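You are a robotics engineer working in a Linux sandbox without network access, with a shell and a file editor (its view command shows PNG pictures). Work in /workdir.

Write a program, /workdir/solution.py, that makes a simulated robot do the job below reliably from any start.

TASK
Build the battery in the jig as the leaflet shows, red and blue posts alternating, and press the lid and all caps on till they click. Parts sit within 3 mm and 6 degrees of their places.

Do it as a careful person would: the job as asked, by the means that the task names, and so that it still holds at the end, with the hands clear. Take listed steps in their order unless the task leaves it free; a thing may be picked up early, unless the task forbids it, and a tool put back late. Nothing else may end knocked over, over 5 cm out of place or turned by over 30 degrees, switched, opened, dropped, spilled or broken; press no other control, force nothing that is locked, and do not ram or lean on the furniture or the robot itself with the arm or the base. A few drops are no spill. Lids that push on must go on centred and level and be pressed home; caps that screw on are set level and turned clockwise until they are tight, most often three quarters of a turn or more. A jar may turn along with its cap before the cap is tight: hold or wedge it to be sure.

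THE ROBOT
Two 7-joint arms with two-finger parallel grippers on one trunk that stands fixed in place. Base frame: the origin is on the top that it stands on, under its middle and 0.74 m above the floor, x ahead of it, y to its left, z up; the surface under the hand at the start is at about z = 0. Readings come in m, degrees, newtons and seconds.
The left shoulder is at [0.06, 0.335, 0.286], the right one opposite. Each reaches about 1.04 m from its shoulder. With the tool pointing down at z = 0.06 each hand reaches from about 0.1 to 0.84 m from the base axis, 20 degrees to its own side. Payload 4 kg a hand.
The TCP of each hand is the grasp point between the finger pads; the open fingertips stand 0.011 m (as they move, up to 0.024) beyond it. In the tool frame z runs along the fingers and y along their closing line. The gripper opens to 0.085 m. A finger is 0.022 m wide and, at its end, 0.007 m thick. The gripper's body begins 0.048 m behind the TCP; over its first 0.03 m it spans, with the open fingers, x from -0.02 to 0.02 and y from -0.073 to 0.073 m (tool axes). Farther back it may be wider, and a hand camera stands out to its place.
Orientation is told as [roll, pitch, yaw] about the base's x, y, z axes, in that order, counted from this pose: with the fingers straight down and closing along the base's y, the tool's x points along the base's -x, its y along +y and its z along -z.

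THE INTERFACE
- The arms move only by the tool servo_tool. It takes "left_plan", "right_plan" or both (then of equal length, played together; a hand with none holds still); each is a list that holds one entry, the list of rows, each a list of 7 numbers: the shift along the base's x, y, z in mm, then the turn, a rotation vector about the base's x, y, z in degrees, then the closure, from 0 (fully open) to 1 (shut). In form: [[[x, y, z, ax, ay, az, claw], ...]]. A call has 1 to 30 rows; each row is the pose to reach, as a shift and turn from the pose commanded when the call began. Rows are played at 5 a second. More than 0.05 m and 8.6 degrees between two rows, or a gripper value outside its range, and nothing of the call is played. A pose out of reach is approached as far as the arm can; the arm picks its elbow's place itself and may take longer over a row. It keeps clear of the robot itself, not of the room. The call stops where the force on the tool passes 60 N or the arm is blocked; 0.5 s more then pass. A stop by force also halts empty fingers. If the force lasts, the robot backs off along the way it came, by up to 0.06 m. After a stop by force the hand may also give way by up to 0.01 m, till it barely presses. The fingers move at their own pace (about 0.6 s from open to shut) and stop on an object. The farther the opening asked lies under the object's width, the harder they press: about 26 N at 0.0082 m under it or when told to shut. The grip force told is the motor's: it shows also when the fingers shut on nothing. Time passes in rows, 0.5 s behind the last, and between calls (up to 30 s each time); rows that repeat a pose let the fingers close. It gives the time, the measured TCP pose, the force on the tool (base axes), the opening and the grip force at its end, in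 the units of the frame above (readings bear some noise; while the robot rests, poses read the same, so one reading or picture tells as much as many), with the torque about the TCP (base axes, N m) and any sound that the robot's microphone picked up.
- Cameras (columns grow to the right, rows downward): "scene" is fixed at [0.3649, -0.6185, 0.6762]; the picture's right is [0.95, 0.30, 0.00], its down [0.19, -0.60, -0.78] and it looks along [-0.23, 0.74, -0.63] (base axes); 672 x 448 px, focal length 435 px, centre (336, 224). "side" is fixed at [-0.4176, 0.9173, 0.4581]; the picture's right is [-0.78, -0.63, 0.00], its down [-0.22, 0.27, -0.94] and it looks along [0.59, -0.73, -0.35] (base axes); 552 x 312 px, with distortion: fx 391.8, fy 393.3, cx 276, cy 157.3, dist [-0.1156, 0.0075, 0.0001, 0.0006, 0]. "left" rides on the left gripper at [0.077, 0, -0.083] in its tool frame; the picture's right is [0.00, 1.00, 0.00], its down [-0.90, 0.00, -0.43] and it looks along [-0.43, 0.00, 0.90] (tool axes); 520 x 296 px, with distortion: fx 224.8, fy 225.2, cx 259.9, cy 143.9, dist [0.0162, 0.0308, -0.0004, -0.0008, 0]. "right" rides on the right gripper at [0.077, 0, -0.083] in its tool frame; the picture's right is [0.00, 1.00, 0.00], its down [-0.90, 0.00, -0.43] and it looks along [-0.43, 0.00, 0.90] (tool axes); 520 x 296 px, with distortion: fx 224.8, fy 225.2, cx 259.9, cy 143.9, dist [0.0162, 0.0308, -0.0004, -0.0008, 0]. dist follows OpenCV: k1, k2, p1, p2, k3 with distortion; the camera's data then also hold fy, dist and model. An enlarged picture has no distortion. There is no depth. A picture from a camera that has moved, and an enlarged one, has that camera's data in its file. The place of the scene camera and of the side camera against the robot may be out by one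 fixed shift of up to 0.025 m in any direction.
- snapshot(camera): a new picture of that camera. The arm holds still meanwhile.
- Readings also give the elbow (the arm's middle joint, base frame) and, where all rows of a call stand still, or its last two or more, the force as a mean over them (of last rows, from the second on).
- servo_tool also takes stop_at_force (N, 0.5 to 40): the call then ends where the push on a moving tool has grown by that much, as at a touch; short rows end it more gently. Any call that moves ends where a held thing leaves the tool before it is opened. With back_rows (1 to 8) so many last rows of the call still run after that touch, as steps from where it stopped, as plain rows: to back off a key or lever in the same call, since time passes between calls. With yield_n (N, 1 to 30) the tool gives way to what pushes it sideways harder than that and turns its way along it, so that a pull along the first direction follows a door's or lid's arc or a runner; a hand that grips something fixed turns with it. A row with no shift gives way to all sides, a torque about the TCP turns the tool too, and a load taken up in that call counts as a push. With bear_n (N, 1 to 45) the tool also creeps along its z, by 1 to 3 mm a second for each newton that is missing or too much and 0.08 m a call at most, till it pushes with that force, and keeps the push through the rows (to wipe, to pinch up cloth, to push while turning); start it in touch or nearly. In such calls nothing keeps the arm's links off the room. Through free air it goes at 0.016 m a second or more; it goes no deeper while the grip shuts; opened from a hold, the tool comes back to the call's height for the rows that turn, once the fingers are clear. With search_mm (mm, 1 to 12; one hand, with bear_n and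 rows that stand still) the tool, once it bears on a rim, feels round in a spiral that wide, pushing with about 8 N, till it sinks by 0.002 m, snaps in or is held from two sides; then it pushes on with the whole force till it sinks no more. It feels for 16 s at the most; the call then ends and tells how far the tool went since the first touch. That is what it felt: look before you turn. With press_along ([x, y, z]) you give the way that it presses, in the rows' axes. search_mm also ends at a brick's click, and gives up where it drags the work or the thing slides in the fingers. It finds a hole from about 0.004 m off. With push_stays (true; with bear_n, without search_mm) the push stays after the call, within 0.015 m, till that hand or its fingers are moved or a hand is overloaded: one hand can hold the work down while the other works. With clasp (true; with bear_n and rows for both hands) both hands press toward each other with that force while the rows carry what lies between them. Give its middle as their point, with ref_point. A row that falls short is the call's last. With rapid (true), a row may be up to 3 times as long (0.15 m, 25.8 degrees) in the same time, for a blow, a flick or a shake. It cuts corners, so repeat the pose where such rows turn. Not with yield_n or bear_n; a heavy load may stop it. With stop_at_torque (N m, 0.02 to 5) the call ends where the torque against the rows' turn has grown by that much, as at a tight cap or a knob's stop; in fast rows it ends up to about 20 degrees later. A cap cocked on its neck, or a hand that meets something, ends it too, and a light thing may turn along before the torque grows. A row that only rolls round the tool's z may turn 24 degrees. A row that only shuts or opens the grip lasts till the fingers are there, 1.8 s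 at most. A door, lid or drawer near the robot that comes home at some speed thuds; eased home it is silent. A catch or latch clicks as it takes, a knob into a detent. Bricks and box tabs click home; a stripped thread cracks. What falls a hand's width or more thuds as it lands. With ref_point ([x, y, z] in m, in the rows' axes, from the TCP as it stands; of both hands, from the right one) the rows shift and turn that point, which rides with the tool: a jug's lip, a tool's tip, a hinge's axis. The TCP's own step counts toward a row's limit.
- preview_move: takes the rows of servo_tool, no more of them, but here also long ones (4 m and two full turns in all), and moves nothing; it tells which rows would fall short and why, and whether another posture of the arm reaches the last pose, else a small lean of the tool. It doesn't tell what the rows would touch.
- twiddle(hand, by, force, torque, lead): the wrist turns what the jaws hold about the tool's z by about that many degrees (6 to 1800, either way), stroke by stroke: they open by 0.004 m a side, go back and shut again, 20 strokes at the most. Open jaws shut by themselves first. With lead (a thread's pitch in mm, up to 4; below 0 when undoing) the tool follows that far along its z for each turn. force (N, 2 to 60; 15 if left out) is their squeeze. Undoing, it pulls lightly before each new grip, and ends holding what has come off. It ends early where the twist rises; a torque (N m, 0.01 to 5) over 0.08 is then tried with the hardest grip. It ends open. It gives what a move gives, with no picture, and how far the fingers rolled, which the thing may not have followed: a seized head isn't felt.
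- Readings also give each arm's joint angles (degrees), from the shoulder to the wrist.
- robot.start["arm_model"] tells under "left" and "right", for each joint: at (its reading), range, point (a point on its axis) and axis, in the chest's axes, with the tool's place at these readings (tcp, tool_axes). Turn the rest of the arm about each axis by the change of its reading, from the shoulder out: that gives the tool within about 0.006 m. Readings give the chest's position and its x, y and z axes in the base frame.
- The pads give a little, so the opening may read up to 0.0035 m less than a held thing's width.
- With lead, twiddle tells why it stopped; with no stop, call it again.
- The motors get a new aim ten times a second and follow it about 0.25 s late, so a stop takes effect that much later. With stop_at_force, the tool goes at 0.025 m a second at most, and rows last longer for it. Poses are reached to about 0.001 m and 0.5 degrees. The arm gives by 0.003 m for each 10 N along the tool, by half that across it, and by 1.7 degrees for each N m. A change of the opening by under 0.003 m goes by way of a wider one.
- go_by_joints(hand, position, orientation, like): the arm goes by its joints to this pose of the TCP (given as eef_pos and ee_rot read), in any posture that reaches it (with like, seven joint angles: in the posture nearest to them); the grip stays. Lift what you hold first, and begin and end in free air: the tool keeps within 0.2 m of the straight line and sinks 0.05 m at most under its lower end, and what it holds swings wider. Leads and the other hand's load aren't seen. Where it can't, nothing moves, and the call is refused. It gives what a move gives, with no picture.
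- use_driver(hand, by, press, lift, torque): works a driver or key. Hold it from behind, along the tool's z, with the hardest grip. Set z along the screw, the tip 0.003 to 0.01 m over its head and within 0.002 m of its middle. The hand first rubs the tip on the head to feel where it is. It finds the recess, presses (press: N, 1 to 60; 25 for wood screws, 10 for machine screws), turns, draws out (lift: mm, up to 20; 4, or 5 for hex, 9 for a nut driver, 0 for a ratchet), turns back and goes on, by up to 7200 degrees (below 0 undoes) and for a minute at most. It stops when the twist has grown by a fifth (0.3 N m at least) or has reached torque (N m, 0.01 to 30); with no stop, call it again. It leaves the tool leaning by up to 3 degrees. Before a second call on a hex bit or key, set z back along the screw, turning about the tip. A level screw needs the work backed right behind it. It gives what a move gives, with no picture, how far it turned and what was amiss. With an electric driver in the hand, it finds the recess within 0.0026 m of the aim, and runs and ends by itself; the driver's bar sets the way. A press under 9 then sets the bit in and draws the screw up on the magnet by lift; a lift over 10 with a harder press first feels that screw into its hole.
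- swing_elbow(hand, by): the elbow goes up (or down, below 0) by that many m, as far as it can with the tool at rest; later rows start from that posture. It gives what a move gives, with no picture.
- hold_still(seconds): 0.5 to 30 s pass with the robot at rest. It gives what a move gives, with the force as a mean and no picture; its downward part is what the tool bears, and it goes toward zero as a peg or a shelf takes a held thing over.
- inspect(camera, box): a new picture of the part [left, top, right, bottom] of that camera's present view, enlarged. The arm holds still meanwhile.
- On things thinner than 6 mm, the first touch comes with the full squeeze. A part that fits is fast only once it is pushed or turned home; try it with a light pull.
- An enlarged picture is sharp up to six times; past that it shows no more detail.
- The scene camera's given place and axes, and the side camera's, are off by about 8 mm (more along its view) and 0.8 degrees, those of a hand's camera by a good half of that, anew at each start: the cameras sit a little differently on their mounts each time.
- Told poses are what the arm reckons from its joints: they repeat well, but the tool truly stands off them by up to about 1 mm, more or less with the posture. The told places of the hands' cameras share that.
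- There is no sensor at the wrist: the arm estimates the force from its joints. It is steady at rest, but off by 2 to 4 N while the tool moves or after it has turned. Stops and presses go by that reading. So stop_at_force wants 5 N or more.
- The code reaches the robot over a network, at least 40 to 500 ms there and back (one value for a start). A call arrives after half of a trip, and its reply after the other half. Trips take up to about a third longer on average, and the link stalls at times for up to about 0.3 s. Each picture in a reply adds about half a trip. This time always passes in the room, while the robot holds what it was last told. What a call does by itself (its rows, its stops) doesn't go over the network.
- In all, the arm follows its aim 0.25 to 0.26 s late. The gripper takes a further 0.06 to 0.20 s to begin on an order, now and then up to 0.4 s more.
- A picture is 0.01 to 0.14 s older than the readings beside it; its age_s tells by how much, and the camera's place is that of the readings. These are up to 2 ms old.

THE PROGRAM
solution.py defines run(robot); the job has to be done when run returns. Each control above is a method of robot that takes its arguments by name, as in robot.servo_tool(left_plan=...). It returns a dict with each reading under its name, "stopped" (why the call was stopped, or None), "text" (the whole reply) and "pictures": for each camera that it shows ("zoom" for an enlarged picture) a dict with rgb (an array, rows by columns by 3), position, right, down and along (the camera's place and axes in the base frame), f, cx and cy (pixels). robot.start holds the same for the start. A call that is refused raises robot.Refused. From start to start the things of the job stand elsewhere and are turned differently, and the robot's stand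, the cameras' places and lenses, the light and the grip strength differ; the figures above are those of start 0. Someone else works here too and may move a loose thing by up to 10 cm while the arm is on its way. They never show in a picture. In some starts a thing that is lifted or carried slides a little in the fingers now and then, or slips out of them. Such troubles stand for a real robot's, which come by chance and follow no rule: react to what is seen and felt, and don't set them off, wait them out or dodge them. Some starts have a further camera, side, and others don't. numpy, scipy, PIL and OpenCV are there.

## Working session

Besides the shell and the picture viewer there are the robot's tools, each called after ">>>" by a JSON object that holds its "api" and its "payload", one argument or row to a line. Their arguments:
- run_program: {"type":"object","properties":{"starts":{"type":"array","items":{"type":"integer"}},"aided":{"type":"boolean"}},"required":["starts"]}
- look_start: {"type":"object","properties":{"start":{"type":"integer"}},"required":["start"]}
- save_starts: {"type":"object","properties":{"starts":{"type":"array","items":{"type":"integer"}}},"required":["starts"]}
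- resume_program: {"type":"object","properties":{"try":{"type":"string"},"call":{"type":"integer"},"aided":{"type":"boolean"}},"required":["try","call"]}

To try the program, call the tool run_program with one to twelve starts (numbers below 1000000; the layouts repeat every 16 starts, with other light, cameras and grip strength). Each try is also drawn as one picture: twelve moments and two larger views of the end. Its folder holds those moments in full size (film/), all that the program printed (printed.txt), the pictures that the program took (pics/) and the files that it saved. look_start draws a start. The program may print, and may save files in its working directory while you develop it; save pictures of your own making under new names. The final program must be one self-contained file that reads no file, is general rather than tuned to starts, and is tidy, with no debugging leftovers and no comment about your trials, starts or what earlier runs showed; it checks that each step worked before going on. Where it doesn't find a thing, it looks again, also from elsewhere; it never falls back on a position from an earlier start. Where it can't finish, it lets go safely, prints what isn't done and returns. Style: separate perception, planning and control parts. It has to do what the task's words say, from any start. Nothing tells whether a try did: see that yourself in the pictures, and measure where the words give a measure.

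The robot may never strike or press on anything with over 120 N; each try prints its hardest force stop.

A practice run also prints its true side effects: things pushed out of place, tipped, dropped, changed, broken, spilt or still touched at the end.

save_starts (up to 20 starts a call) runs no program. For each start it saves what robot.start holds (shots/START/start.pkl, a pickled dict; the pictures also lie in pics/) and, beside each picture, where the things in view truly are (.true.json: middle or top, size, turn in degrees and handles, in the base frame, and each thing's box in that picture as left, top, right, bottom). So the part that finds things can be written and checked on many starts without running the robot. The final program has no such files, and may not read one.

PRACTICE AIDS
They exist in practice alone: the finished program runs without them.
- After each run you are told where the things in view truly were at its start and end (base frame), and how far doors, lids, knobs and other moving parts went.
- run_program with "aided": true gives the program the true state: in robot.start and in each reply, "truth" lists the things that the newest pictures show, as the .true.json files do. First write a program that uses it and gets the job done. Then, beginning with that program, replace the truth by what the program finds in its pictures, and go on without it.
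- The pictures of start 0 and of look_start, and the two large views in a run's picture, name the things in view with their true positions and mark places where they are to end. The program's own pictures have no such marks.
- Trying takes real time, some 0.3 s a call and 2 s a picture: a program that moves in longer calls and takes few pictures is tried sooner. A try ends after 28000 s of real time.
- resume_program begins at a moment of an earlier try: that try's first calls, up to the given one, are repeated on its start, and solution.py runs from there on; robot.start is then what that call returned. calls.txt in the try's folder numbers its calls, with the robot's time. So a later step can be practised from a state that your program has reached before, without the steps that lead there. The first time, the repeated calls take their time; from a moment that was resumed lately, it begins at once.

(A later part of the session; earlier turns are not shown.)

```bash
cd /workdir; ls -R runs/003_start2 | head -60; head -c 2500 runs/003_start2/printed.txt; cat runs/003_start2/calls.txt; python3 -c "
import cv2,glob,numpy as np
f=sorted(glob.glob('runs/003_start2/pics/*zoom*.png'))
print(f)
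ims=[cv2.resize(cv2.imread(x),(900,600),interpolation=cv2.INTER_CUBIC) for x in f]
cv2.imwrite('dev/a.png',np.vstack([np.hstack(ims[1:3]),np.hstack(ims[3:5])]))
cv2.imwrite('dev/b.png',np.vstack([np.hstack(ims[5:7]),np.hstack(ims[7:9])]))
"
```

```text
runs/003_start2:
calls.txt
film
film.png
pics
printed.txt
solution.py

runs/003_start2/film:
00_0s.png
01_0s.png
02_0s.png
03_5s.png
04_5s.png
05_5s.png
06_5s.png
07_5s.png
08_5s.png
09_10s.png
10_10s.png
11_10s.png

runs/003_start2/pics:
000_left.json
000_left.png
000_right.json
000_right.png
000_scene.json
000_scene.png
000_side.json
000_side.png
001_zoom.json
001_zoom.png
002_zoom.json
002_zoom.png
003_zoom.json
003_zoom.png
004_zoom.json
004_zoom.png
005_zoom.json
005_zoom.png
006_zoom.json
006_zoom.png
007_zoom.json
007_zoom.png
008_zoom.json
008_zoom.png
009_zoom.json
009_zoom.png
010_zoom.json
010_zoom.png
014_right.json
014_right.png
015_zoom.json
015_zoom.png
016_zoom.json
016_zoom.png
/workdir/runs/003_start2 ['Refused', 'start']
1.4926021099090576 2.80 times; it has an f, cx and cy of its own {'zoom': {'position': array([-0.1344,  0.1891,  1.0575]), 'right': array([-0.0222, -0.9998,  0.    ]), 'down': array([-0.9385,  0.0208, -0.3446]), 'along': array([ 0.3445, -0.0076, -0.9388]), 'f': 1653.3, 'cx': 156.8, 'cy': 571.2, 'age_s': 0.078, 'rgb': (448, 672, 3)}}
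1.4504449367523193 5.60 times; it has an f, cx and cy of its own {'zoom': {'position': array([-0.1344,  0.1891,  1.0575]), 'right': array([-0.0222, -0.9998,  0.    ]), 'down': array([-0.9385,  0.0208, -0.3446]), 'along': array([ 0.3445, -0.0076, -0.9388]), 'f': 3306.6, 'cx': 313.6, 'cy': 1058.4, 'age_s': 0.086, 'rgb': (448, 672, 3)}}
1.4126660823822021 5.60 times; it has an f, cx and cy of its own {'zoom': {'position': array([-0.1344,  0.1891,  1.0575]), 'right': array([-0.0222, -0.9998,  0.    ]), 'down': array([-0.9385,  0.0208, -0.3446]), 'along': array([ 0.3445, -0.0076, -0.9388]), 'f': 3306.6, 'cx': -358.4, 'cy': 1058.4, 'age_s': 0.081, 'rgb': (448, 672, 3)}}
1.0936613082885742 5.27 times; it has an f, cx and cy of its own {'zoom': {'position': array([-0.1344,  0.1891,  1.0575]), 'right': array([-0.0222, -0.9998,  0.    ]), 'down': array([-0.9385,  0.0208, -0.3446]), 'along': array([ 0.3445, -0.0076, -0.9388]), 'f': 3112.1, 'cx': 288.6, 'cy': 759.0, 'age_s': 0.095, 'rgb': (448, 672, 3)}}
1.0541455745697021 5.27 times; it has an f, cx and cy of its own {'zoom': {'position': array([-0.1344,  0.1891,  1.0575]), 'right': array([-0.0222, -0.9998,  0.    ]), 'down': array([-0.9385,  0.0208, -0.3446]), 'along': array([ 0.3445, -0.0076, -0.9388]), 'f': 3112.1, 'cx': -317.6, 'cy': 759.0, 'age_s': 0.08, 'rgb': (448, 672, 3)}}
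1.0050733089447021 5.27 times; it has an f, cx and cy of its own {'zoom': {'position': array([-0.1344,  0.1891,  1.0575]), 'right': array([-0.0222, -0.9998,  0.    ]), 'down': array([-0.9385,  0.0208, -0.3446]), 'along': array([ 0.3445, -0.0076, -0.9388]), 'f': 3112.1, 'cx': 235.9, 'cy': 100.1, 'age_s': 0.077, 'rgb': (448, 672, 3)}}
0.8726279735565186 5.60 times; it has an f, cx and cy of its own {'zoom': {'position': array([-0.1344,  0.1891,  1.0575]), 'right': array([-0.0222, -0.9998,  0.    ]), 'down': array([-0.9385,  0.0208, -0.3446]), 'along': array([ 0.3445, -0.0076, -0.9388]), 'f': 3306.6, 'cx': -694.4, 'cy': 358.4, 'age_s': 0.085, 'rgb': (448, 672, 3)}}
1.1638476848602295 4.80 times; it has an f, cx and cy of its own {'zoom': {'position': array([-0.1344,  01 0.2 s inspect
2 0.8 s inspect
3 1.4 s inspect
4 1.9 s inspect
5 2.5 s inspect
6 3.0 s inspect
7 3.5 s inspect
8 4.2 s inspect
9 4.8 s inspect
10 5.3 s inspect
11 7.2 s servo_tool
12 7.6 s preview_move
13 8.0 s snapshot
14 8.6 s inspect
15 9.1 s inspect
['runs/003_start2/pics/001_zoom.png', 'runs/003_start2/pics/002_zoom.png', 'runs/003_start2/pics/003_zoom.png', 'runs/003_start2/pics/004_zoom.png', 'runs/003_start2/pics/005_zoom.png', 'runs/003_start2/pics/006_zoom.png', 'runs/003_start2/pics/007_zoom.png', 'runs/003_start2/pics/008_zoom.png', 'runs/003_start2/pics/009_zoom.png', 'runs/003_start2/pics/010_zoom.png', 'runs/003_start2/pics/015_zoom.png', 'runs/003_start2/pics/016_zoom.png']
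```

View /workdir/dev/a.png

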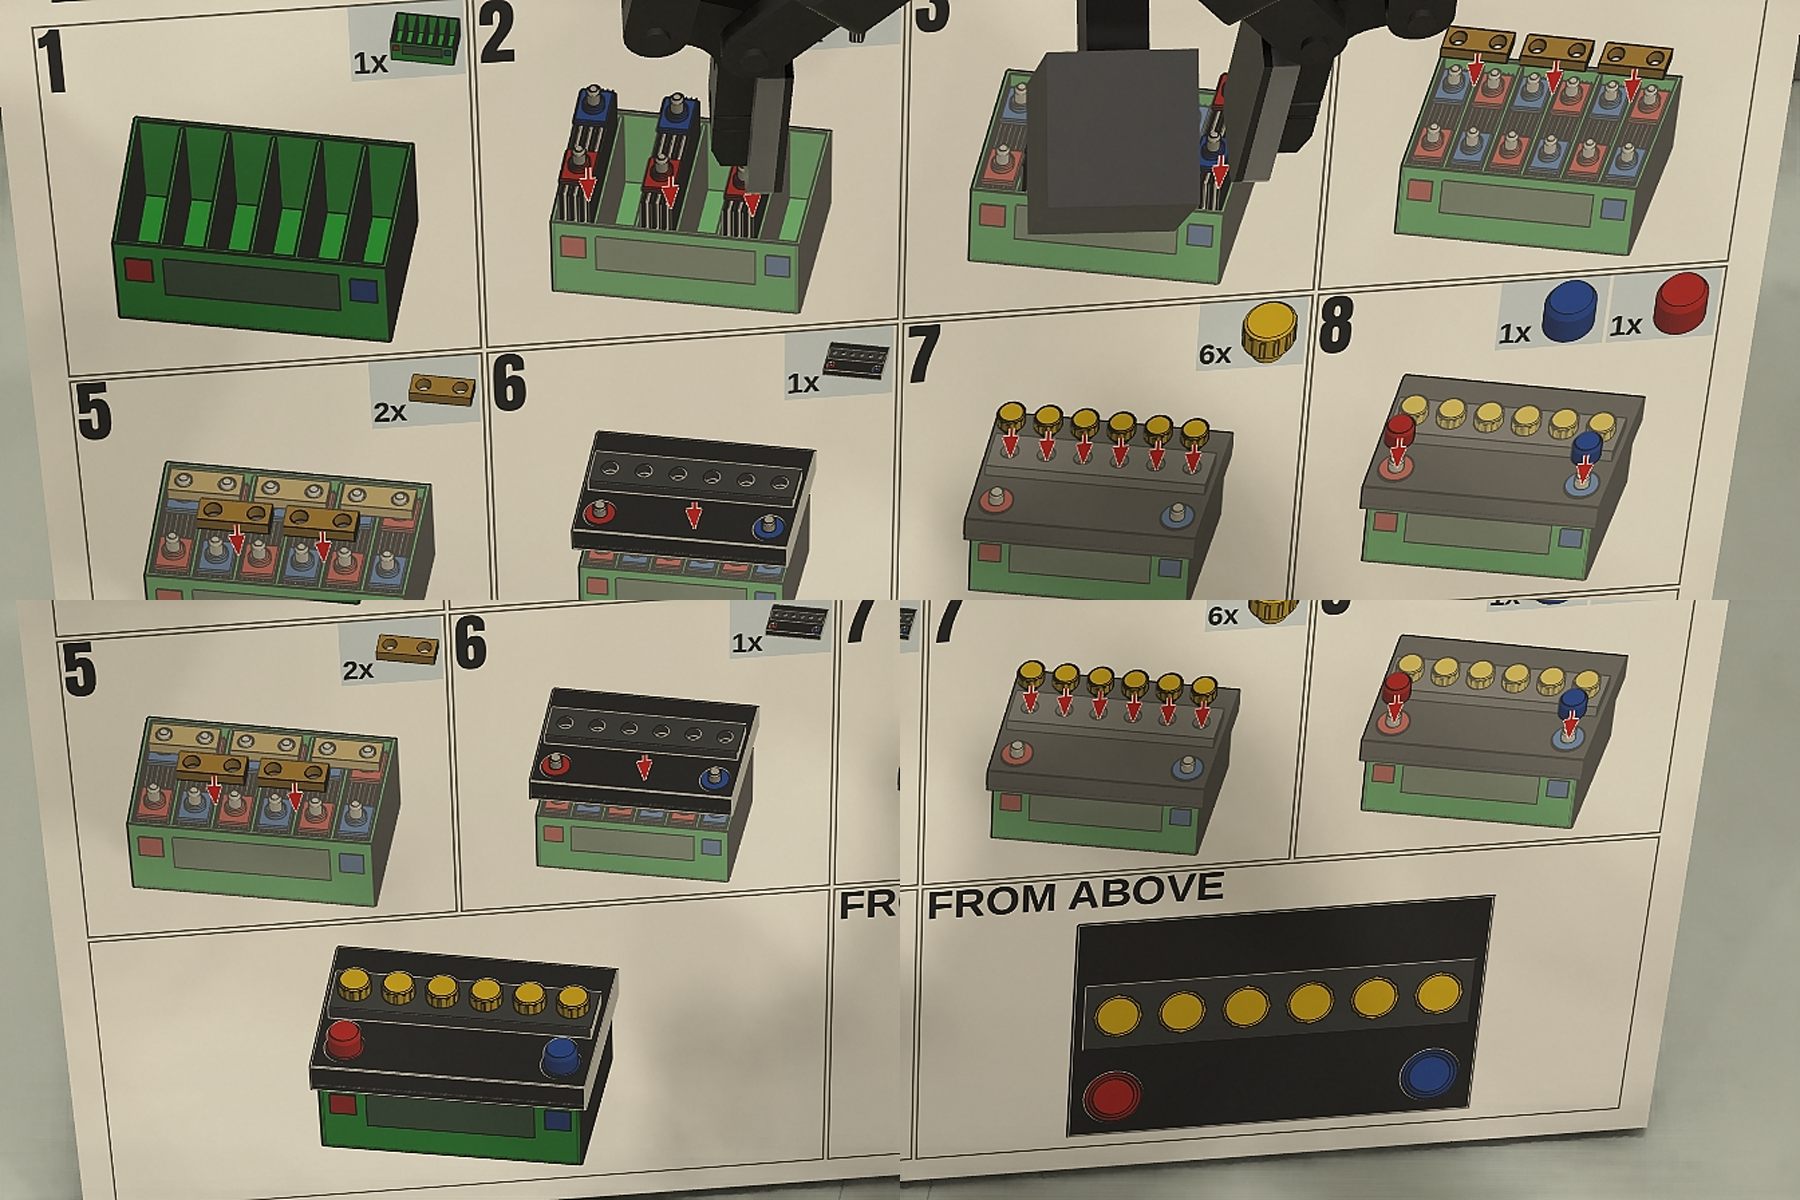

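View /workdir/dev/b.png

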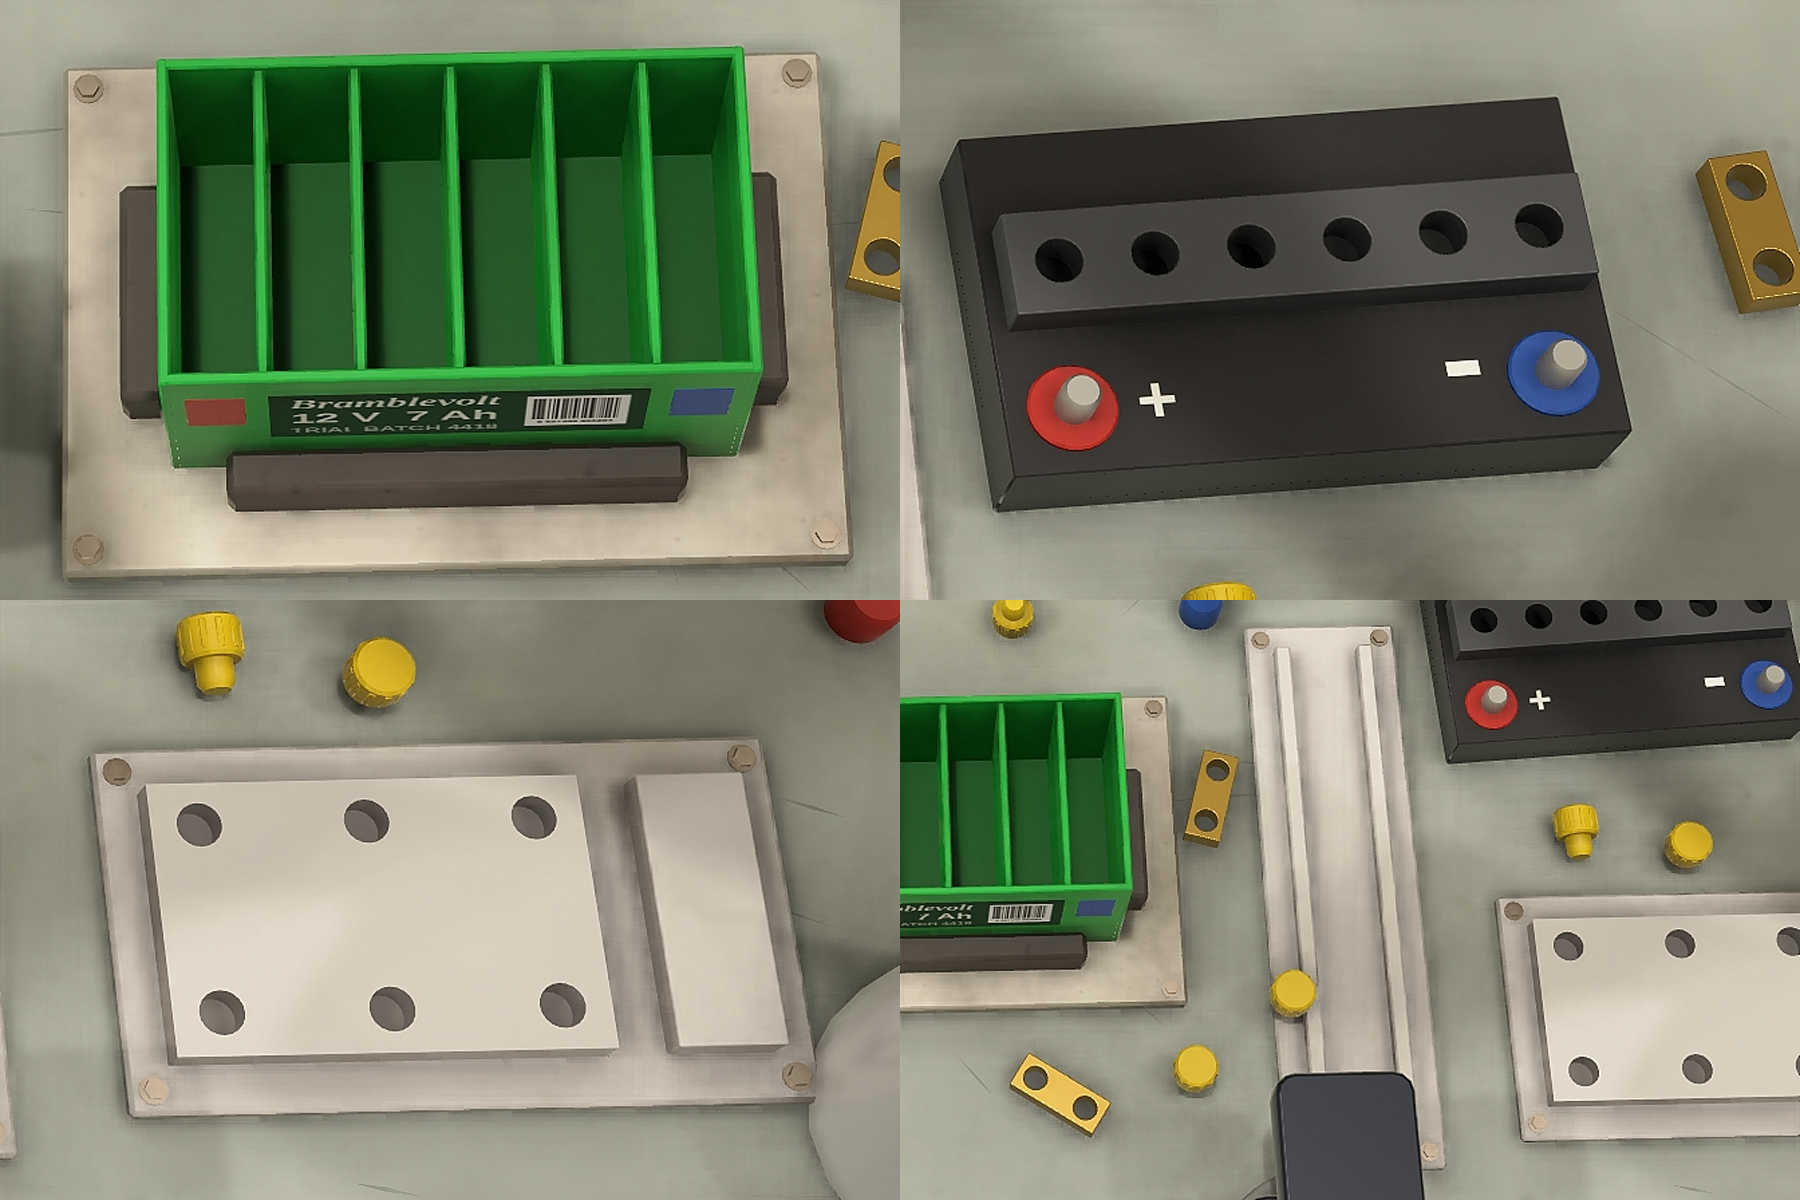

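```bash
cd /workdir; cat > dev/k0.py <<'EOF'
import pickle, numpy as np
from scipy.spatial.transform import Rotation as Rot
np.set_printoptions(precision=4,suppress=True,linewidth=150)
for s in (0,1,13,14):
  d=pickle.load(open(f'shots/{s}/start.pkl','rb'))
  for side in ('left','right'):
    m=d['arm_model'][side]
    R=np.eye(3);t=np.zeros(3);P=[];A=[]
    for q,p,a in zip(m['at'],m['point'],m['axis']):
        p=np.array(p);a=np.array(a);a/=np.linalg.norm(a)
        P.append(R@p+t);A.append(R@a)
        r=Rot.from_rotvec(-np.radians(q)*a).as_matrix()
        t=t+R@(p-r@p);R=R@r
    print(s,side);
    if s in(0,13): print(np.hstack([P,A]))
    print(R@m['tcp']+t,(R@np.array(m['tool_axes']).T).ravel())
EOF
python3 dev/k0.py
```

```text
0 left
[[ 0.06    0.33   -0.1283  0.      0.     -1.    ]
 [ 0.06    0.3354  0.      0.      1.      0.    ]
 [ 0.06    0.3417  0.2104 -0.      0.0001  1.    ]
 [ 0.06    0.3354  0.4208  0.      1.      0.    ]
 [ 0.06    0.329   0.6292 -0.0001 -0.0001  1.    ]
 [ 0.06    0.3288  0.7351  0.0001  1.      0.    ]
 [ 0.0599  0.3287  0.9026 -0.0001 -0.0001  1.    ]]
[0.0599 0.3287 1.0446] [-1.     -0.0001 -0.0001  0.0001 -1.     -0.0001 -0.0001 -0.0001  1.    ]
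0 right
[[ 0.06   -0.33   -0.1283  0.      0.      1.    ]
 [ 0.06   -0.3354  0.      0.0001  1.      0.    ]
 [ 0.06   -0.3418  0.2105  0.     -0.     -1.    ]
 [ 0.0601 -0.3354  0.4208  0.0001  1.      0.    ]
 [ 0.06   -0.329   0.6292 -0.0001 -0.0001 -1.    ]
 [ 0.06   -0.3289  0.7351  0.      1.     -0.    ]
 [ 0.0601 -0.3286  0.9026 -0.0002 -0.     -1.    ]]
[ 0.0601 -0.3287  1.0446] [-1.      0.0001  0.0002 -0.0001 -1.      0.      0.0002  0.      1.    ]
1 left
[0.0599 0.3286 1.0446] [-1.      0.      0.     -0.     -1.     -0.0001  0.     -0.0001  1.    ]
1 right
[ 0.0599 -0.3286  1.0447] [-1.     -0.0002 -0.      0.0002 -1.     -0.     -0.     -0.      1.    ]
13 left
[[ 0.06    0.33   -0.1283  0.      0.     -1.    ]
 [ 0.06    0.3353 -0.     -0.      1.      0.    ]
 [ 0.0599  0.3418  0.2104 -0.     -0.      1.    ]
 [ 0.06    0.3353  0.4208  0.0001  1.     -0.    ]
 [ 0.0599  0.3291  0.6293 -0.0001  0.      1.    ]
 [ 0.0599  0.3288  0.7353  0.0001  1.     -0.    ]
 [ 0.06    0.3286  0.9028  0.0001  0.0001  1.    ]]
[0.06   0.3287 1.0448] [-1.     -0.0001  0.0001  0.0001 -1.      0.0001  0.0001  0.0001  1.    ]
13 right
[[ 0.06   -0.33   -0.1283  0.      0.      1.    ]
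 [ 0.06   -0.3354  0.     -0.0001  1.      0.    ]
 [ 0.06   -0.3418  0.2104  0.0001 -0.     -1.    ]
 [ 0.0599 -0.3353  0.4208 -0.0001  1.     -0.    ]
 [ 0.0599 -0.329   0.6292  0.0002 -0.0001 -1.    ]
 [ 0.0599 -0.3289  0.7352 -0.      1.     -0.    ]
 [ 0.0599 -0.3287  0.9026  0.0001 -0.0001 -1.    ]]
[ 0.0599 -0.3286  1.0447] [-1.      0.0001 -0.0001 -0.0001 -1.      0.0001 -0.0001  0.0001  1.    ]
14 left
[0.0601 0.3287 1.0447] [-1.     -0.0001  0.      0.0001 -1.      0.0001  0.      0.0002  1.    ]
14 right
[ 0.0601 -0.3288  1.0447] [-1.      0.0001  0.0001 -0.0001 -1.      0.      0.0001  0.      1.    ]
```

```bash
cd /workdir; cat > dev/xlib.py <<'EOF'
import numpy as np, time, pickle, cv2
from scipy.spatial.transform import Rotation as Rot
np.set_printoptions(precision=4,suppress=True,linewidth=170)
DOWN=np.diag([-1.,1,-1])
def Rz(a): return Rot.from_euler('z',a,degrees=True).as_matrix()
def Ry(a): return Rot.from_euler('y',a,degrees=True).as_matrix()
def Rx(a): return Rot.from_euler('x',a,degrees=True).as_matrix()
def rpy2R(r): return Rot.from_euler('xyz',r,degrees=True).as_matrix()@DOWN
def R2rpy(R): return Rot.from_matrix(R@DOWN).as_euler('xyz',degrees=True)
def wrap(a): return (a+180)%360-180
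class Kin:
    def __init__(s,side):
        m=1 if side=='left' else -1
        s.S=np.array([.06,.33*m,.2858]); s.a=.0118*m; s.b=-.0131*m; s.L1=.4208; s.L2=.3143; s.L3=.3095
        s.sg=np.array([-m,1,m,1,m,1,m])
        s.lo=np.array([-175,-126,-175,2,-175,-117,-175]); s.hi=np.array([175,126,175,145,175,117,175])
    def fk(s,q):
        t=np.array(q)*s.sg
        R=Rz(t[0])@Ry(t[1]); p=s.S+R@[0,s.a,s.L1]
        R=R@Rz(t[2])@Ry(t[3]); p=p+R@[0,s.b,s.L2]
        R=R@Rz(t[4])@Ry(t[5])@Rz(t[6]+180); return p+R[:,2]*s.L3,R
    def ik(s,p,R,q3=0):
        W=p-R[:,2]*s.L3-s.S; t3=np.radians(q3*s.sg[2]); c3,s3=np.cos(t3),np.sin(t3)
        A=2*s.L1*s.L2;B=2*s.a*s3*s.L2;C=W@W-(s.L1**2+s.L2**2+s.a**2+s.b**2+2*s.a*s.b*c3)
        if abs(C)>np.hypot(A,B): return []
        t4=np.arctan2(B,A)+np.arccos(C/np.hypot(A,B)); c4,s4=np.cos(t4),np.sin(t4)
        v=np.array([c3*s.L2*s4-s3*s.b,s.a+s3*s.L2*s4+c3*s.b,s.L1+s.L2*c4])
        r2=W[0]**2+W[1]**2-v[1]**2
        if r2<0: return []
        rx=np.sqrt(r2); t2=np.arctan2(rx,W[2])-np.arctan2(v[0],v[2]); t1=np.arctan2(W[1],W[0])-np.arctan2(v[1],rx)
        t=np.degrees([t1,t2,t3,t4]); M=(Rz(t[0])@Ry(t[1])@Rz(t[2])@Ry(t[3])).T@R@Rz(180)
        e=Rot.from_matrix(M).as_euler('ZYZ',degrees=True); out=[]
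        for w in (e,[e[0]+180,-e[1],e[2]+180]):
            q=wrap(np.r_[t,w]*s.sg)
            if (q>s.lo).all() and (q<s.hi).all(): out.append(q)
        return out
class Hand:
    def __init__(s,bot,side):
        s.bot=bot;s.side=side;s.kin=Kin(side);s.claw=0. if bot.r[side+'_grip_width']>0.083 else (1. if bot.r[side+'_grasp_force']>5 else 1-bot.r[side+'_grip_width']/.085);s.sync()
    def sync(s): s.cp,s.cR=s.p,s.R
    p=property(lambda s:np.array(s.bot.r[s.side+'_eef_pos']))
    R=property(lambda s:rpy2R(s.bot.r[s.side+'_ee_rot']))
    q=property(lambda s:np.array(s.bot.r[s.side+'_joint angles']))
    F=property(lambda s:np.array(s.bot.r[s.side+'_ft_force']))
    w=property(lambda s:s.bot.r[s.side+'_grip_width'])
    def rep(s,tag,dt):
        r=s.bot.r
        extra=[l for l in r['text'].split('\n') if not l.startswith(('left_','right_','chest','time','left joints','right joints'))]
        print(f"{tag} {s.side} t={r['time']} rt={dt:.1f} p={s.p} e={np.round((s.p-s.cp)*1e3,1)} er={np.round(np.degrees(Rot.from_matrix(s.R@s.cR.T).as_rotvec()),2)} q={s.q} F={s.F} w={s.w} g={r[s.side+'_grasp_force']} {r['stopped']} {extra}")
    def move(s,p=None,R=None,claw=None,step=.04,rstep=8,hold=0,**kw):
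        p=s.cp if p is None else np.array(p,float); R=s.cR if R is None else R
        if claw is not None: s.claw=claw
        d=p-s.cp; rv=np.degrees(Rot.from_matrix(R@s.cR.T).as_rotvec())
        n=int(max(1,np.ceil(np.linalg.norm(d)/step),np.ceil(np.linalg.norm(rv)/rstep)))
        rows=[[*map(float,d*1e3*i/n),*map(float,rv*i/n),float(s.claw)] for i in range(1,n+1)]
        rows+=[rows[-1]]*hold
        t=time.time()
        s.bot.r=s.bot.robot.servo_tool(**{s.side+'_plan':[rows]},**kw)
        s.cp,s.cR=p,R; s.rep('move',time.time()-t)
        if s.bot.r['stopped'] or 'bear_n' in kw: s.sync()
        return s.bot.r
    def joints(s,q):
        p,R=s.kin.fk(q); t=time.time()
        try: s.bot.r=s.bot.robot.go_by_joints(hand=s.side,position=p.tolist(),orientation=R2rpy(R).tolist(),like=list(map(float,q)))
        except s.bot.robot.Refused as e:
            print('REFUSED',e,q); return False
        s.cp,s.cR=p,R; s.rep('joints',time.time()-t); print('   dq',np.round(s.q-q,1),'fkerr',np.round((s.kin.fk(s.q)[0]-s.p)*1e3,1)); return True
    def go(s,p,R):
        c=[q for q3 in (0,20,-20,40,-40) for q in s.kin.ik(np.array(p,float),R,q3) if (q>s.kin.lo+3).all() and (q<s.kin.hi-3).all()]
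        if not c: print('no ik',p); return False
        return s.joints(min(c,key=lambda q:abs(q[2])+(q[5]<0)*100))
    def zoom(s,P,rad,cam=None):
        pc=np.array([.077,0,-.083]); Rc=np.array([[0,1,0],[-.9025,0,-.4307],[-.4307,0,.9025]])
        c=Rc@(s.R.T@(np.array(P)-s.p)-pc); u=260+225*c[0]/c[2]; v=144+225*c[1]/c[2]; h=max(25,225*rad/c[2]); h=min(h,147)
        u=np.clip(u,h*1.756,520-h*1.756); v=np.clip(v,h,296-h)
        return s.bot.shot(s.side,[u-h*1.756,v-h,u+h*1.756,v+h])
def look_pose(T,dist,yaw,pitch=0,off=0):
    """tool pose whose camera axis (raised by off deg) passes through T"""
    R=Rz(yaw)@Ry(pitch)@DOWN
    a=np.radians(25.5-off); al=R@[-np.sin(a),0,np.cos(a)]
    return np.array(T)-al*dist-R@[.077,0,-.083],R
class Bot:
    def __init__(s,robot):
        s.robot=robot;s.r=robot.start;s.L=Hand(s,'left');s.R=Hand(s,'right');s.pics=[];s.tag=''
    def shot(s,cam,box=None):
        if box is None: p=s.robot.snapshot(camera=cam)['pictures'][cam]
        else: p=s.robot.inspect(camera=cam,box=[int(round(b)) for b in box])['pictures']['zoom']
        p=dict(p,cam=cam,tag=s.tag,read={k:v for k,v in s.r.items() if k not in('pictures','text')})
        s.pics.append(p); return p
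    def save(s): pickle.dump(s.pics,open('pics.pkl','wb'))
EOF
cat > dev/sheet.py <<'EOF'
import sys,cv2,glob,numpy as np,os
def sheet(files,out,cols=3,w=600):
    ims=[]
    for f in files:
        im=cv2.imread(f) if isinstance(f,str) else f
        h=int(w*296/520); s=min(w/im.shape[1],h/im.shape[0]); im=cv2.resize(im,None,fx=s,fy=s,interpolation=cv2.INTER_AREA if s<1 else cv2.INTER_CUBIC)
        c=np.zeros((h+2,w+2,3),np.uint8); c[:im.shape[0],:im.shape[1]]=im[:h+2,:w+2]
        if isinstance(f,str): cv2.putText(c,os.path.basename(f)[:-4],(4,14),0,.45,(255,0,255),1)
        ims.append(c)
    while len(ims)%cols: ims.append(ims[0]*0)
    cv2.imwrite(out,np.vstack([np.hstack(ims[i:i+cols]) for i in range(0,len(ims),cols)]))
if __name__=='__main__':
    d=sys.argv[1]; a=int(sys.argv[2]); b=int(sys.argv[3]); cols=int(sys.argv[4]) if len(sys.argv)>4 else 3; w=int(sys.argv[5]) if len(sys.argv)>5 else 520
    f=sorted([x for x in glob.glob(d+'/pics/*.png') if not os.path.basename(x).startswith('000')],key=lambda x:int(os.path.basename(x).split('_')[0]))
    print(len(f)); sheet(f[a:b],sys.argv[6] if len(sys.argv)>6 else '/workdir/dev/a.png',cols,w)
EOF
cat > solution.py <<'EOF'
import sys; sys.path.insert(0,'/workdir/dev')
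from xlib import *
def run(robot):
    b=Bot(robot); L,R=b.L,b.R
    T=np.array([.2,.21,.075])
    b.tag='case'
    L.go([.3,.7,.3],DOWN)
    for yaw,pit,d in ((0,0,.22),(0,25,.2),(-60,0,.22),(-120,0,.22),(-179,0,.22),(-179,25,.3),(120,0,.22),(40,0,.22),(180,-25,.25)):
        if R.go(*look_pose(T,d,yaw,pit,5)): R.zoom(T,.09)
    print('servo tests')
    R.go([.3,0,.2],Rz(-90)@DOWN)
    for p in ([.3,-.2,.2],[.4,-.33,.1],[.3,-.6,.2],[.3,0,.2],[.2,.25,.2],[.2,.25,.195],[.201,.25,.195],[.2015,.25,.195],[.2015,.2505,.195],[.2015,.251,.195],[.2015,.25,.195]): R.move(p)
    R.move(hold=4)
    R.move(R=Rz(-90)@Rx(25)@DOWN)
    R.move([.3,-.1,.2])
    R.joints(R.kin.ik(R.cp,R.cR,40)[0])
    R.move([.3,-.1,.15]);R.move([.3,-.1,.2]);R.move(hold=10)
    R.go([.3,-.05,.2],Rz(-90)@DOWN)
    b.tag='fingers'
    for c in (0,.2,.4,.6,.7,.8,.9,1):
        R.move(claw=c); b.shot('right',[100,116,420,296])
    b.shot('right',[216,190,304,240])
    b.save()
EOF
```

```text
(no output)
```

>>> {"api": "run_program", "payload": {
  "starts": [11]
}}

```text
start 11: the program ran to its end; ended at 112 s after 56 calls; force stops 0; side effects: none; picture: runs/004_start11/film.png
truly, at the start (base frame, m): plate group middle [0.17, 0.61, 0.05], turned -90.0 degrees; plate group middle [0.17, 0.562, 0.05], turned -90.0 degrees; plate group middle [0.17, 0.514, 0.05], turned -90.0 degrees; plate group middle [0.17, 0.466, 0.05], turned -90.0 degrees; plate group middle [0.17, 0.418, 0.05], turned -90.0 degrees; plate group middle [0.17, 0.37, 0.05], turned -90.0 degrees; cell link middle [0.091, 0.119, 0.005], turned -157.0 degrees; cell link middle [0.057, 0.232, 0.005], turned 0.0 degrees; cell link middle [0.333, 0.268, 0.005], turned 128.0 degrees; cell link middle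 [0.048, 0.173, 0.005], turned -140.0 degrees; cell link middle [0.295, 0.331, 0.005], turned -20.0 degrees; battery lid middle [0.269, -0.124, 0.02], turned -90.0 degrees; vent cap middle [0.355, -0.065, 0.011], turned -101.0 degrees; vent cap middle [-0.003, -0.217, 0.011], turned 115.0 degrees; vent cap middle [0.305, 0.158, 0.011], turned 94.0 degrees; vent cap middle [0.037, -0.194, 0.011], turned 68.0 degrees
truly, at the end (base frame, m): plate group middle [0.17, 0.61, 0.05], turned -90.0 degrees; plate group middle [0.17, 0.562, 0.05], turned -90.0 degrees; plate group middle [0.17, 0.514, 0.05], turned -90.0 degrees; plate group middle [0.17, 0.466, 0.05], turned -90.0 degrees; plate group middle [0.17, 0.418, 0.05], turned -90.0 degrees; plate group middle [0.17, 0.37, 0.05], turned -90.0 degrees; cell link middle [0.091, 0.119, 0.005], turned -157.0 degrees; cell link middle [0.057, 0.232, 0.005], turned 0.0 degrees; cell link middle [0.333, 0.268, 0.005], turned 128.0 degrees; cell link middle [0.048, 0.173, 0.005], turned -140.0 degrees; cell link middle [0.295, 0.331, 0.005], turned -20.0 degrees; battery lid middle [0.269, -0.124, 0.02], turned -90.0 degrees; vent cap middle [0.355, -0.065, 0.011], turned -101.0 degrees; vent cap middle [-0.003, -0.217, 0.011], turned 115.0 degrees; vent cap middle [0.305, 0.158, 0.011], turned 94.0 degrees; vent cap middle [0.037, -0.194, 0.011], turned 68.0 degrees
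6  19.1  42.4  21.6] F=[-0.6  0.4  2.4] w=0.0852 g=0.1 None []
joints right t=90.2 rt=4.3 p=[ 0.2999 -0.1004  0.2004] e=[-0.1 -0.4  0.4] er=[0.2 0.2 0.2] q=[ 95.5   4.2  33.9 131.9  33.3  36.9   2.7] F=[0.7 1.2 3. ] w=0.0852 g=0.1 None []
   dq [-5.8 -0.5 -6.1 -0.   0.6  0.2 -0.5] fkerr [0.2 0.2 0.1]
move right t=91.3 rt=1.3 p=[ 0.2997 -0.0999  0.1499] e=[-0.3  0.1 -0.1] er=[-0.1  0.1  0.1] q=[ 95.9  13.4  37.6 136.8  35.   23.6  -1.1] F=[ 0.3 -0.1  2.2] w=0.0852 g=0.0 None []
move right t=92.5 rt=1.3 p=[ 0.2999 -0.0997  0.2008] e=[-0.1  0.3  0.8] er=[0.2 0.2 0.2] q=[ 96.8   4.3  35.2 131.7  33.   37.1   3. ] F=[-0.8 -0.2  3.8] w=0.0852 g=0.1 None []
move right t=95.5 rt=3.2 p=[ 0.3    -0.1     0.2003] e=[0.  0.  0.3] er=[-0.   0.1  0.1] q=[ 96.8   4.4  35.3 131.7  33.   37.1   2.9] F=[-1.   0.3  3.7] w=0.0852 g=0.2 None []
joints right t=98.6 rt=3.6 p=[ 0.2998 -0.0493  0.2003] e=[-0.2  0.7  0.3] er=[0.1 0.2 0. ] q=[ 48.3  15.6  -1.  109.7   0.1  54.8  40.6] F=[ 1.4 -1.3 -0.2] w=0.0852 g=0.2 None []
   dq [-0.9  0.1 -1.  -0.1  0.1  0.1 -0.2] fkerr [ 0.  -0.3 -0.2]
move right t=99.6 rt=1.2 p=[ 0.2998 -0.0495  0.2003] e=[-0.2  0.5  0.3] er=[0.1 0.1 0. ] q=[ 48.3  15.6  -1.  109.7   0.1  54.7  40.6] F=[ 1.5 -1.2 -0.3] w=0.0852 g=0.1 None []
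move right t=101.2 rt=0.9 p=[ 0.2998 -0.0495  0.2002] e=[-0.2  0.5  0.2] er=[0.1 0.1 0. ] q=[ 48.3  15.6  -1.  109.7   0.1  54.8  40.6] F=[ 1.4 -1.3 -0.2] w=0.068 g=0.0 None []
move right t=102.8 rt=1.0 p=[ 0.2998 -0.0495  0.2002] e=[-0.2  0.5  0.2] er=[0.1 0.1 0. ] q=[ 48.3  15.6  -1.  109.7   0.1  54.7  40.6] F=[ 1.4 -1.1 -0.2] w=0.0512 g=0.1 None []
move right t=104.5 rt=1.5 p=[ 0.2998 -0.0495  0.2002] e=[-0.2  0.5  0.2] er=[0.1 0.1 0. ] q=[ 48.3  15.6  -1.  109.7   0.1  54.8  40.6] F=[ 1.3 -0.9  0. ] w=0.034 g=0.0 None []
move right t=106.2 rt=1.1 p=[ 0.2998 -0.0495  0.2002] e=[-0.2  0.5  0.2] er=[0.1 0.1 0. ] q=[ 48.3  15.6  -1.  109.7   0.1  54.7  40.6] F=[ 1.5 -0.7  0.1] w=0.0252 g=0.1 None []
move right t=107.8 rt=1.6 p=[ 0.2998 -0.0495  0.2002] e=[-0.2  0.5  0.2] er=[0.1 0.1 0. ] q=[ 48.3  15.6  -1.  109.7   0.1  54.8  40.6] F=[ 1.4 -0.7 -0.1] w=0.0172 g=0.1 None []
move right t=109.5 rt=1.5 p=[ 0.2998 -0.0495  0.2002] e=[-0.2  0.5  0.2] er=[0.1 0.1 0. ] q=[ 48.3  15.6  -1.  109.7   0.1  54.7  40.6] F=[ 1.4 -0.8  0.1] w=0.0084 g=0.0 None []
move right t=111.4 rt=1.5 p=[ 0.2998 -0.0495  0.2002] e=[-0.2  0.5  0.2] er=[0.1 0.1 0. ] q=[ 48.3  15.6  -1.  109.7   0.1  54.7  40.6] F=[ 1.5 -0.7 -0.2] w=0.0 g=34.2 None []
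```

```bash
cd /workdir; head -40 runs/004_start11/printed.txt | sed 's/ w=.*//; s/  */ /g'; python3 dev/sheet.py runs/004_start11 0 18
```

```text
joints left t=3.0 rt=2.9 p=[0.2999 0.6997 0.2997] e=[-0.1 -0.3 -0.3] er=[ 0. -0.1 0.2] q=[ -55.2 18.7 2.9 85.2 -1.1 76.1 -122. ] F=[-0.1 0.1 0.5]
 dq [ 2. -0.1 2.9 0.3 -1.1 -0.2 0.8] fkerr [ 0.1 -0.2 -0.4]
joints right t=5.4 rt=2.0 p=[0.1991 0.2105 0.1973] e=[-0.9 0.5 -0.8] er=[-0.1 -0. -0. ] q=[ 74.7 38.7 -1.4 71.2 1. 70.1 103.8] F=[ 1.4 -0.7 -0.2]
 dq [-0.6 0.1 -1.4 -0.2 1. 0. -0.9] fkerr [0.3 0.3 0.7]
joints right t=7.7 rt=1.3 p=[0.2501 0.2101 0.1665] e=[-0.3 0.1 -0.1] er=[-0. 0.2 0.1] q=[ 58. 51.9 -2.8 56.5 -19.5 85.1 124.2] F=[-3.2 0.9 -0.5]
 dq [-1.1 0.2 -2.8 -0.3 1.8 -0.2 -1. ] fkerr [-0.6 0.5 0.5]
joints right t=12.9 rt=3.2 p=[0.2 0.2104 0.198 ] e=[ 0. 0.4 -0.1] er=[-0. 0. 0.3] q=[76.3 38.6 1.8 71.3 -1.2 70.1 45.8] F=[-0.6 0.7 -0.5]
 dq [ 1. 0. 1.8 -0.1 -1.2 0. 1.1] fkerr [0. 0.2 0. ]
joints right t=17.4 rt=2.5 p=[0.2002 0.2099 0.198 ] e=[ 0.2 -0.1 -0.1] er=[0.1 0.17 0.2 ] q=[ 74.8 38.6 -0.7 71.4 0.2 70. -15.2] F=[-0.1 -1. 2.2]
 dq [-0.5 0. -0.7 0. 0.2 -0.1 0.1] fkerr [-0. -0. -0.2]
joints right t=21.7 rt=3.0 p=[0.2002 0.21 0.1983] e=[ 0.2 -0. 0.2] er=[ 0.2 0. -0.1] q=[ 75.6 38.4 0.7 71.5 -0.5 69.9 -74. ] F=[ 1. -1.6 0.4]
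 dq [ 0.3 -0.2 0.7 0.1 -0.5 -0.2 0.3] fkerr [0.7 0. 0.7]
joints right t=24.4 rt=1.7 p=[0.1414 0.2095 0.266 ] e=[-0.4 0.5 -0.3] er=[-0.09 -0.1 0.06] q=[ 95.2 34.4 0.1 71.6 25.7 77.4 -100.6] F=[1.4 0.8 1.4]
 dq [ 0.1 0.1 0.1 -0.2 0.1 0.2 -0. ] fkerr [ 0.5 -0.3 0.3]
joints right t=27.5 rt=2.2 p=[0.2001 0.2099 0.1979] e=[ 0.1 -0.1 -0.2] er=[ 0.01 -0.22 -0.1 ] q=[ 76.1 38.5 1.3 71.5 -0.6 70. -135. ] F=[0.2 0.1 0.4]
 dq [ 0.8 -0.1 1.3 0.1 -0.6 -0.1 0.3] fkerr [ 0.4 -0.4 0.1]
joints right t=42.8 rt=10.4 p=[0.2 0.2097 0.1981] e=[ 0. -0.3 0. ] er=[-0.01 -0.14 -0. ] q=[ 73.3 38.7 -4. 71.4 2.8 70. 142.6] F=[ 1.2 0.6 -0.8]
 dq [-2. 0.1 -4. 0. 2.8 -0.1 -2.1] fkerr [-0.4 -0.1 -0.4]
joints right t=54.1 rt=8.7 p=[0.2735 0.2104 0.2077] e=[0.1 0.4 0.2] er=[ 0.27 0. -0.13] q=[ 57.6 51.7 0.8 49. -21.6 93.1 -55.7] F=[-0.7 -1.5 -0.9]
 dq [ 0.2 -0.2 0.8 0.5 -0.7 -0.3 0.4] fkerr [-0.2 -0.3 -0.1]
servo tests
joints right t=60.1 rt=6.2 p=[0.2996 0.0002 0.2001] e=[-0.4 0.2 0.1] er=[ 0.1 0.1 -0.2] q=[ 53.4 20.1 -0.4 102.9 0. 57. 36. ] F=[-0.6 -0.3 0.8]
 dq [-0.4 -0. -0.4 -0.1 0. 0.1 -0.2] fkerr [ 0.4 -0.1 0.2]
move right t=62.1 rt=2.8 p=[ 0.2997 -0.2006 0.2001] e=[-0.3 -0.6 0.1] er=[ 0.3 0.1 -0.2] q=[ 33. 3.5 5.6 125.2 -0.8 51.3 62.8] F=[-0.8 -1.4 0. ]
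move right t=64.7 rt=2.6 p=[ 0.3995 -0.3297 0.1004] e=[-0.5 0.3 0.4] er=[ 0. 0.1 -0.1] q=[ 10.4 23.4 13.7 123.7 -9.7 34. 100.2] F=[ 0.2 -0.1 0.5]
move right t=67.8 rt=2.3 p=[ 0.3012 -0.5996 0.2004] e=[1.2 0.4 0.4] er=[ 0. 0.1 -0.1] q=[-28.9 15. 24.1 111.6 -7.4 54.9 146.5] F=[ 0.8 -1.2 1.2]
move right t=72.3 rt=4.6 p=[ 0.3003 -0.0008 0.2004] e=[ 0.3 -0.8 0.4] er=[ 0.1 0.1 -0.1] q=[ 39.3 21.4 -19.3 102.5 8.1 57.4 28.1] F=[-0.3 -1.4 0.9]
move right t=74.4 rt=1.6 p=[0.2003 0.2497 0.2002] e=[ 0.3 -0.3 0.2] er=[-0.2 0. -0.2] q=[ 68.8 45.4 -16.7 59.8 12.1 76.5 6.2] F=[ 1.2 -1.5 0.4]
move right t=75.4 rt=1.3 p=[0.2002 0.2494 0.1951] e=[ 0.2 -0.6 0.1] er=[ 0. 0.1 -0.1] q=[ 68.7 45.4 -16.7 60.8 12.1 75.4 6.2] F=[ 1.3 -0.3 1.5]
move right t=77.1 rt=1.7 p=[0.2006 0.25 0.1952] e=[-0.4 0. 0.2] er=[ 0. 0.1 -0.1] q=[ 68.7 45.5 -16.7 60.6 12.2 75.5 6.3] F=[ 1.9 -1.2 1.6]
move right t=78.1 rt=1.1 p=[0.2007 0.25 0.1951] e=[-0.8 0. 0.1] er=[ 0. 0.1 -0.1] q=[ 68.6 45.5 -16.7 60.6 12.2 75.5 6.3] F=[ 1.6 -1.1 1.7]
move right t=79.1 rt=1.1 p=[0.2016 0.2504 0.1951] e=[ 0.1 -0.1 0.1] er=[ 0. 0.1 -0.1] q=[ 68.6 45.6 -16.7 60.3 12.2 75.6 6.3] F=[ 1.4 -1.3 1.2]
move right t=80.0 rt=1.1 p=[0.2016 0.2504 0.195 ] e=[ 0.1 -0.6 0. ] er=[ 0. 0.1 -0.1] q=[ 68.6 45.6 -16.7 60.3 12.2 75.6 6.3] F=[ 1.2 -1.2 1.3]
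move right t=81.0 rt=1.8 p=[0.2015 0.2504 0.195 ] e=[0. 0.4 0. ] er=[ 0. 0.1 -0.1] q=[ 68.6 45.6 -16.7 60.3 12.2 75.6 6.3] F=[ 1.3 -1.4 1.2]
move right t=82.8 rt=1.5 p=[0.2016 0.2504 0.195 ] e=[0.1 0.4 0. ] er=[ 0. 0.1 -0.1] q=[ 68.6 45.6 -16.7 60.3 12.2 75.6 6.3] F=[ 1.2 -1.2 1. ]
move right t=84.2 rt=1.4 p=[0.2019 0.2503 0.1961] e=[0.4 0.3 1.1] er=[ 0.09 10.4 0.11] q=[ 78.6 43.3 -10.2 65.5 22.7 72. -3.1] F=[0.6 0.7 2.1]
move right t=87.1 rt=3.0 p=[ 0.2999 -0.0996 0.2005] e=[-0.1 0.4 0.5] er=[ 0.09 10.4 0.11] q=[ 47.2 6.1 -8.1 124.6 19.1 42.4 21.6] F=[-0.6 0.4 2.4]
joints right t=90.2 rt=4.3 p=[ 0.2999 -0.1004 0.2004] e=[-0.1 -0.4 0.4] er=[0.2 0.2 0.2] q=[ 95.5 4.2 33.9 131.9 33.3 36.9 2.7] F=[0.7 1.2 3. ]
 dq [-5.8 -0.5 -6.1 -0. 0.6 0.2 -0.5] fkerr [0.2 0.2 0.1]
move right t=91.3 rt=1.3 p=[ 0.2997 -0.0999 0.1499] e=[-0.3 0.1 -0.1] er=[-0.1 0.1 0.1] q=[ 95.9 13.4 37.6 136.8 35. 23.6 -1.1] F=[ 0.3 -0.1 2.2]
18
```

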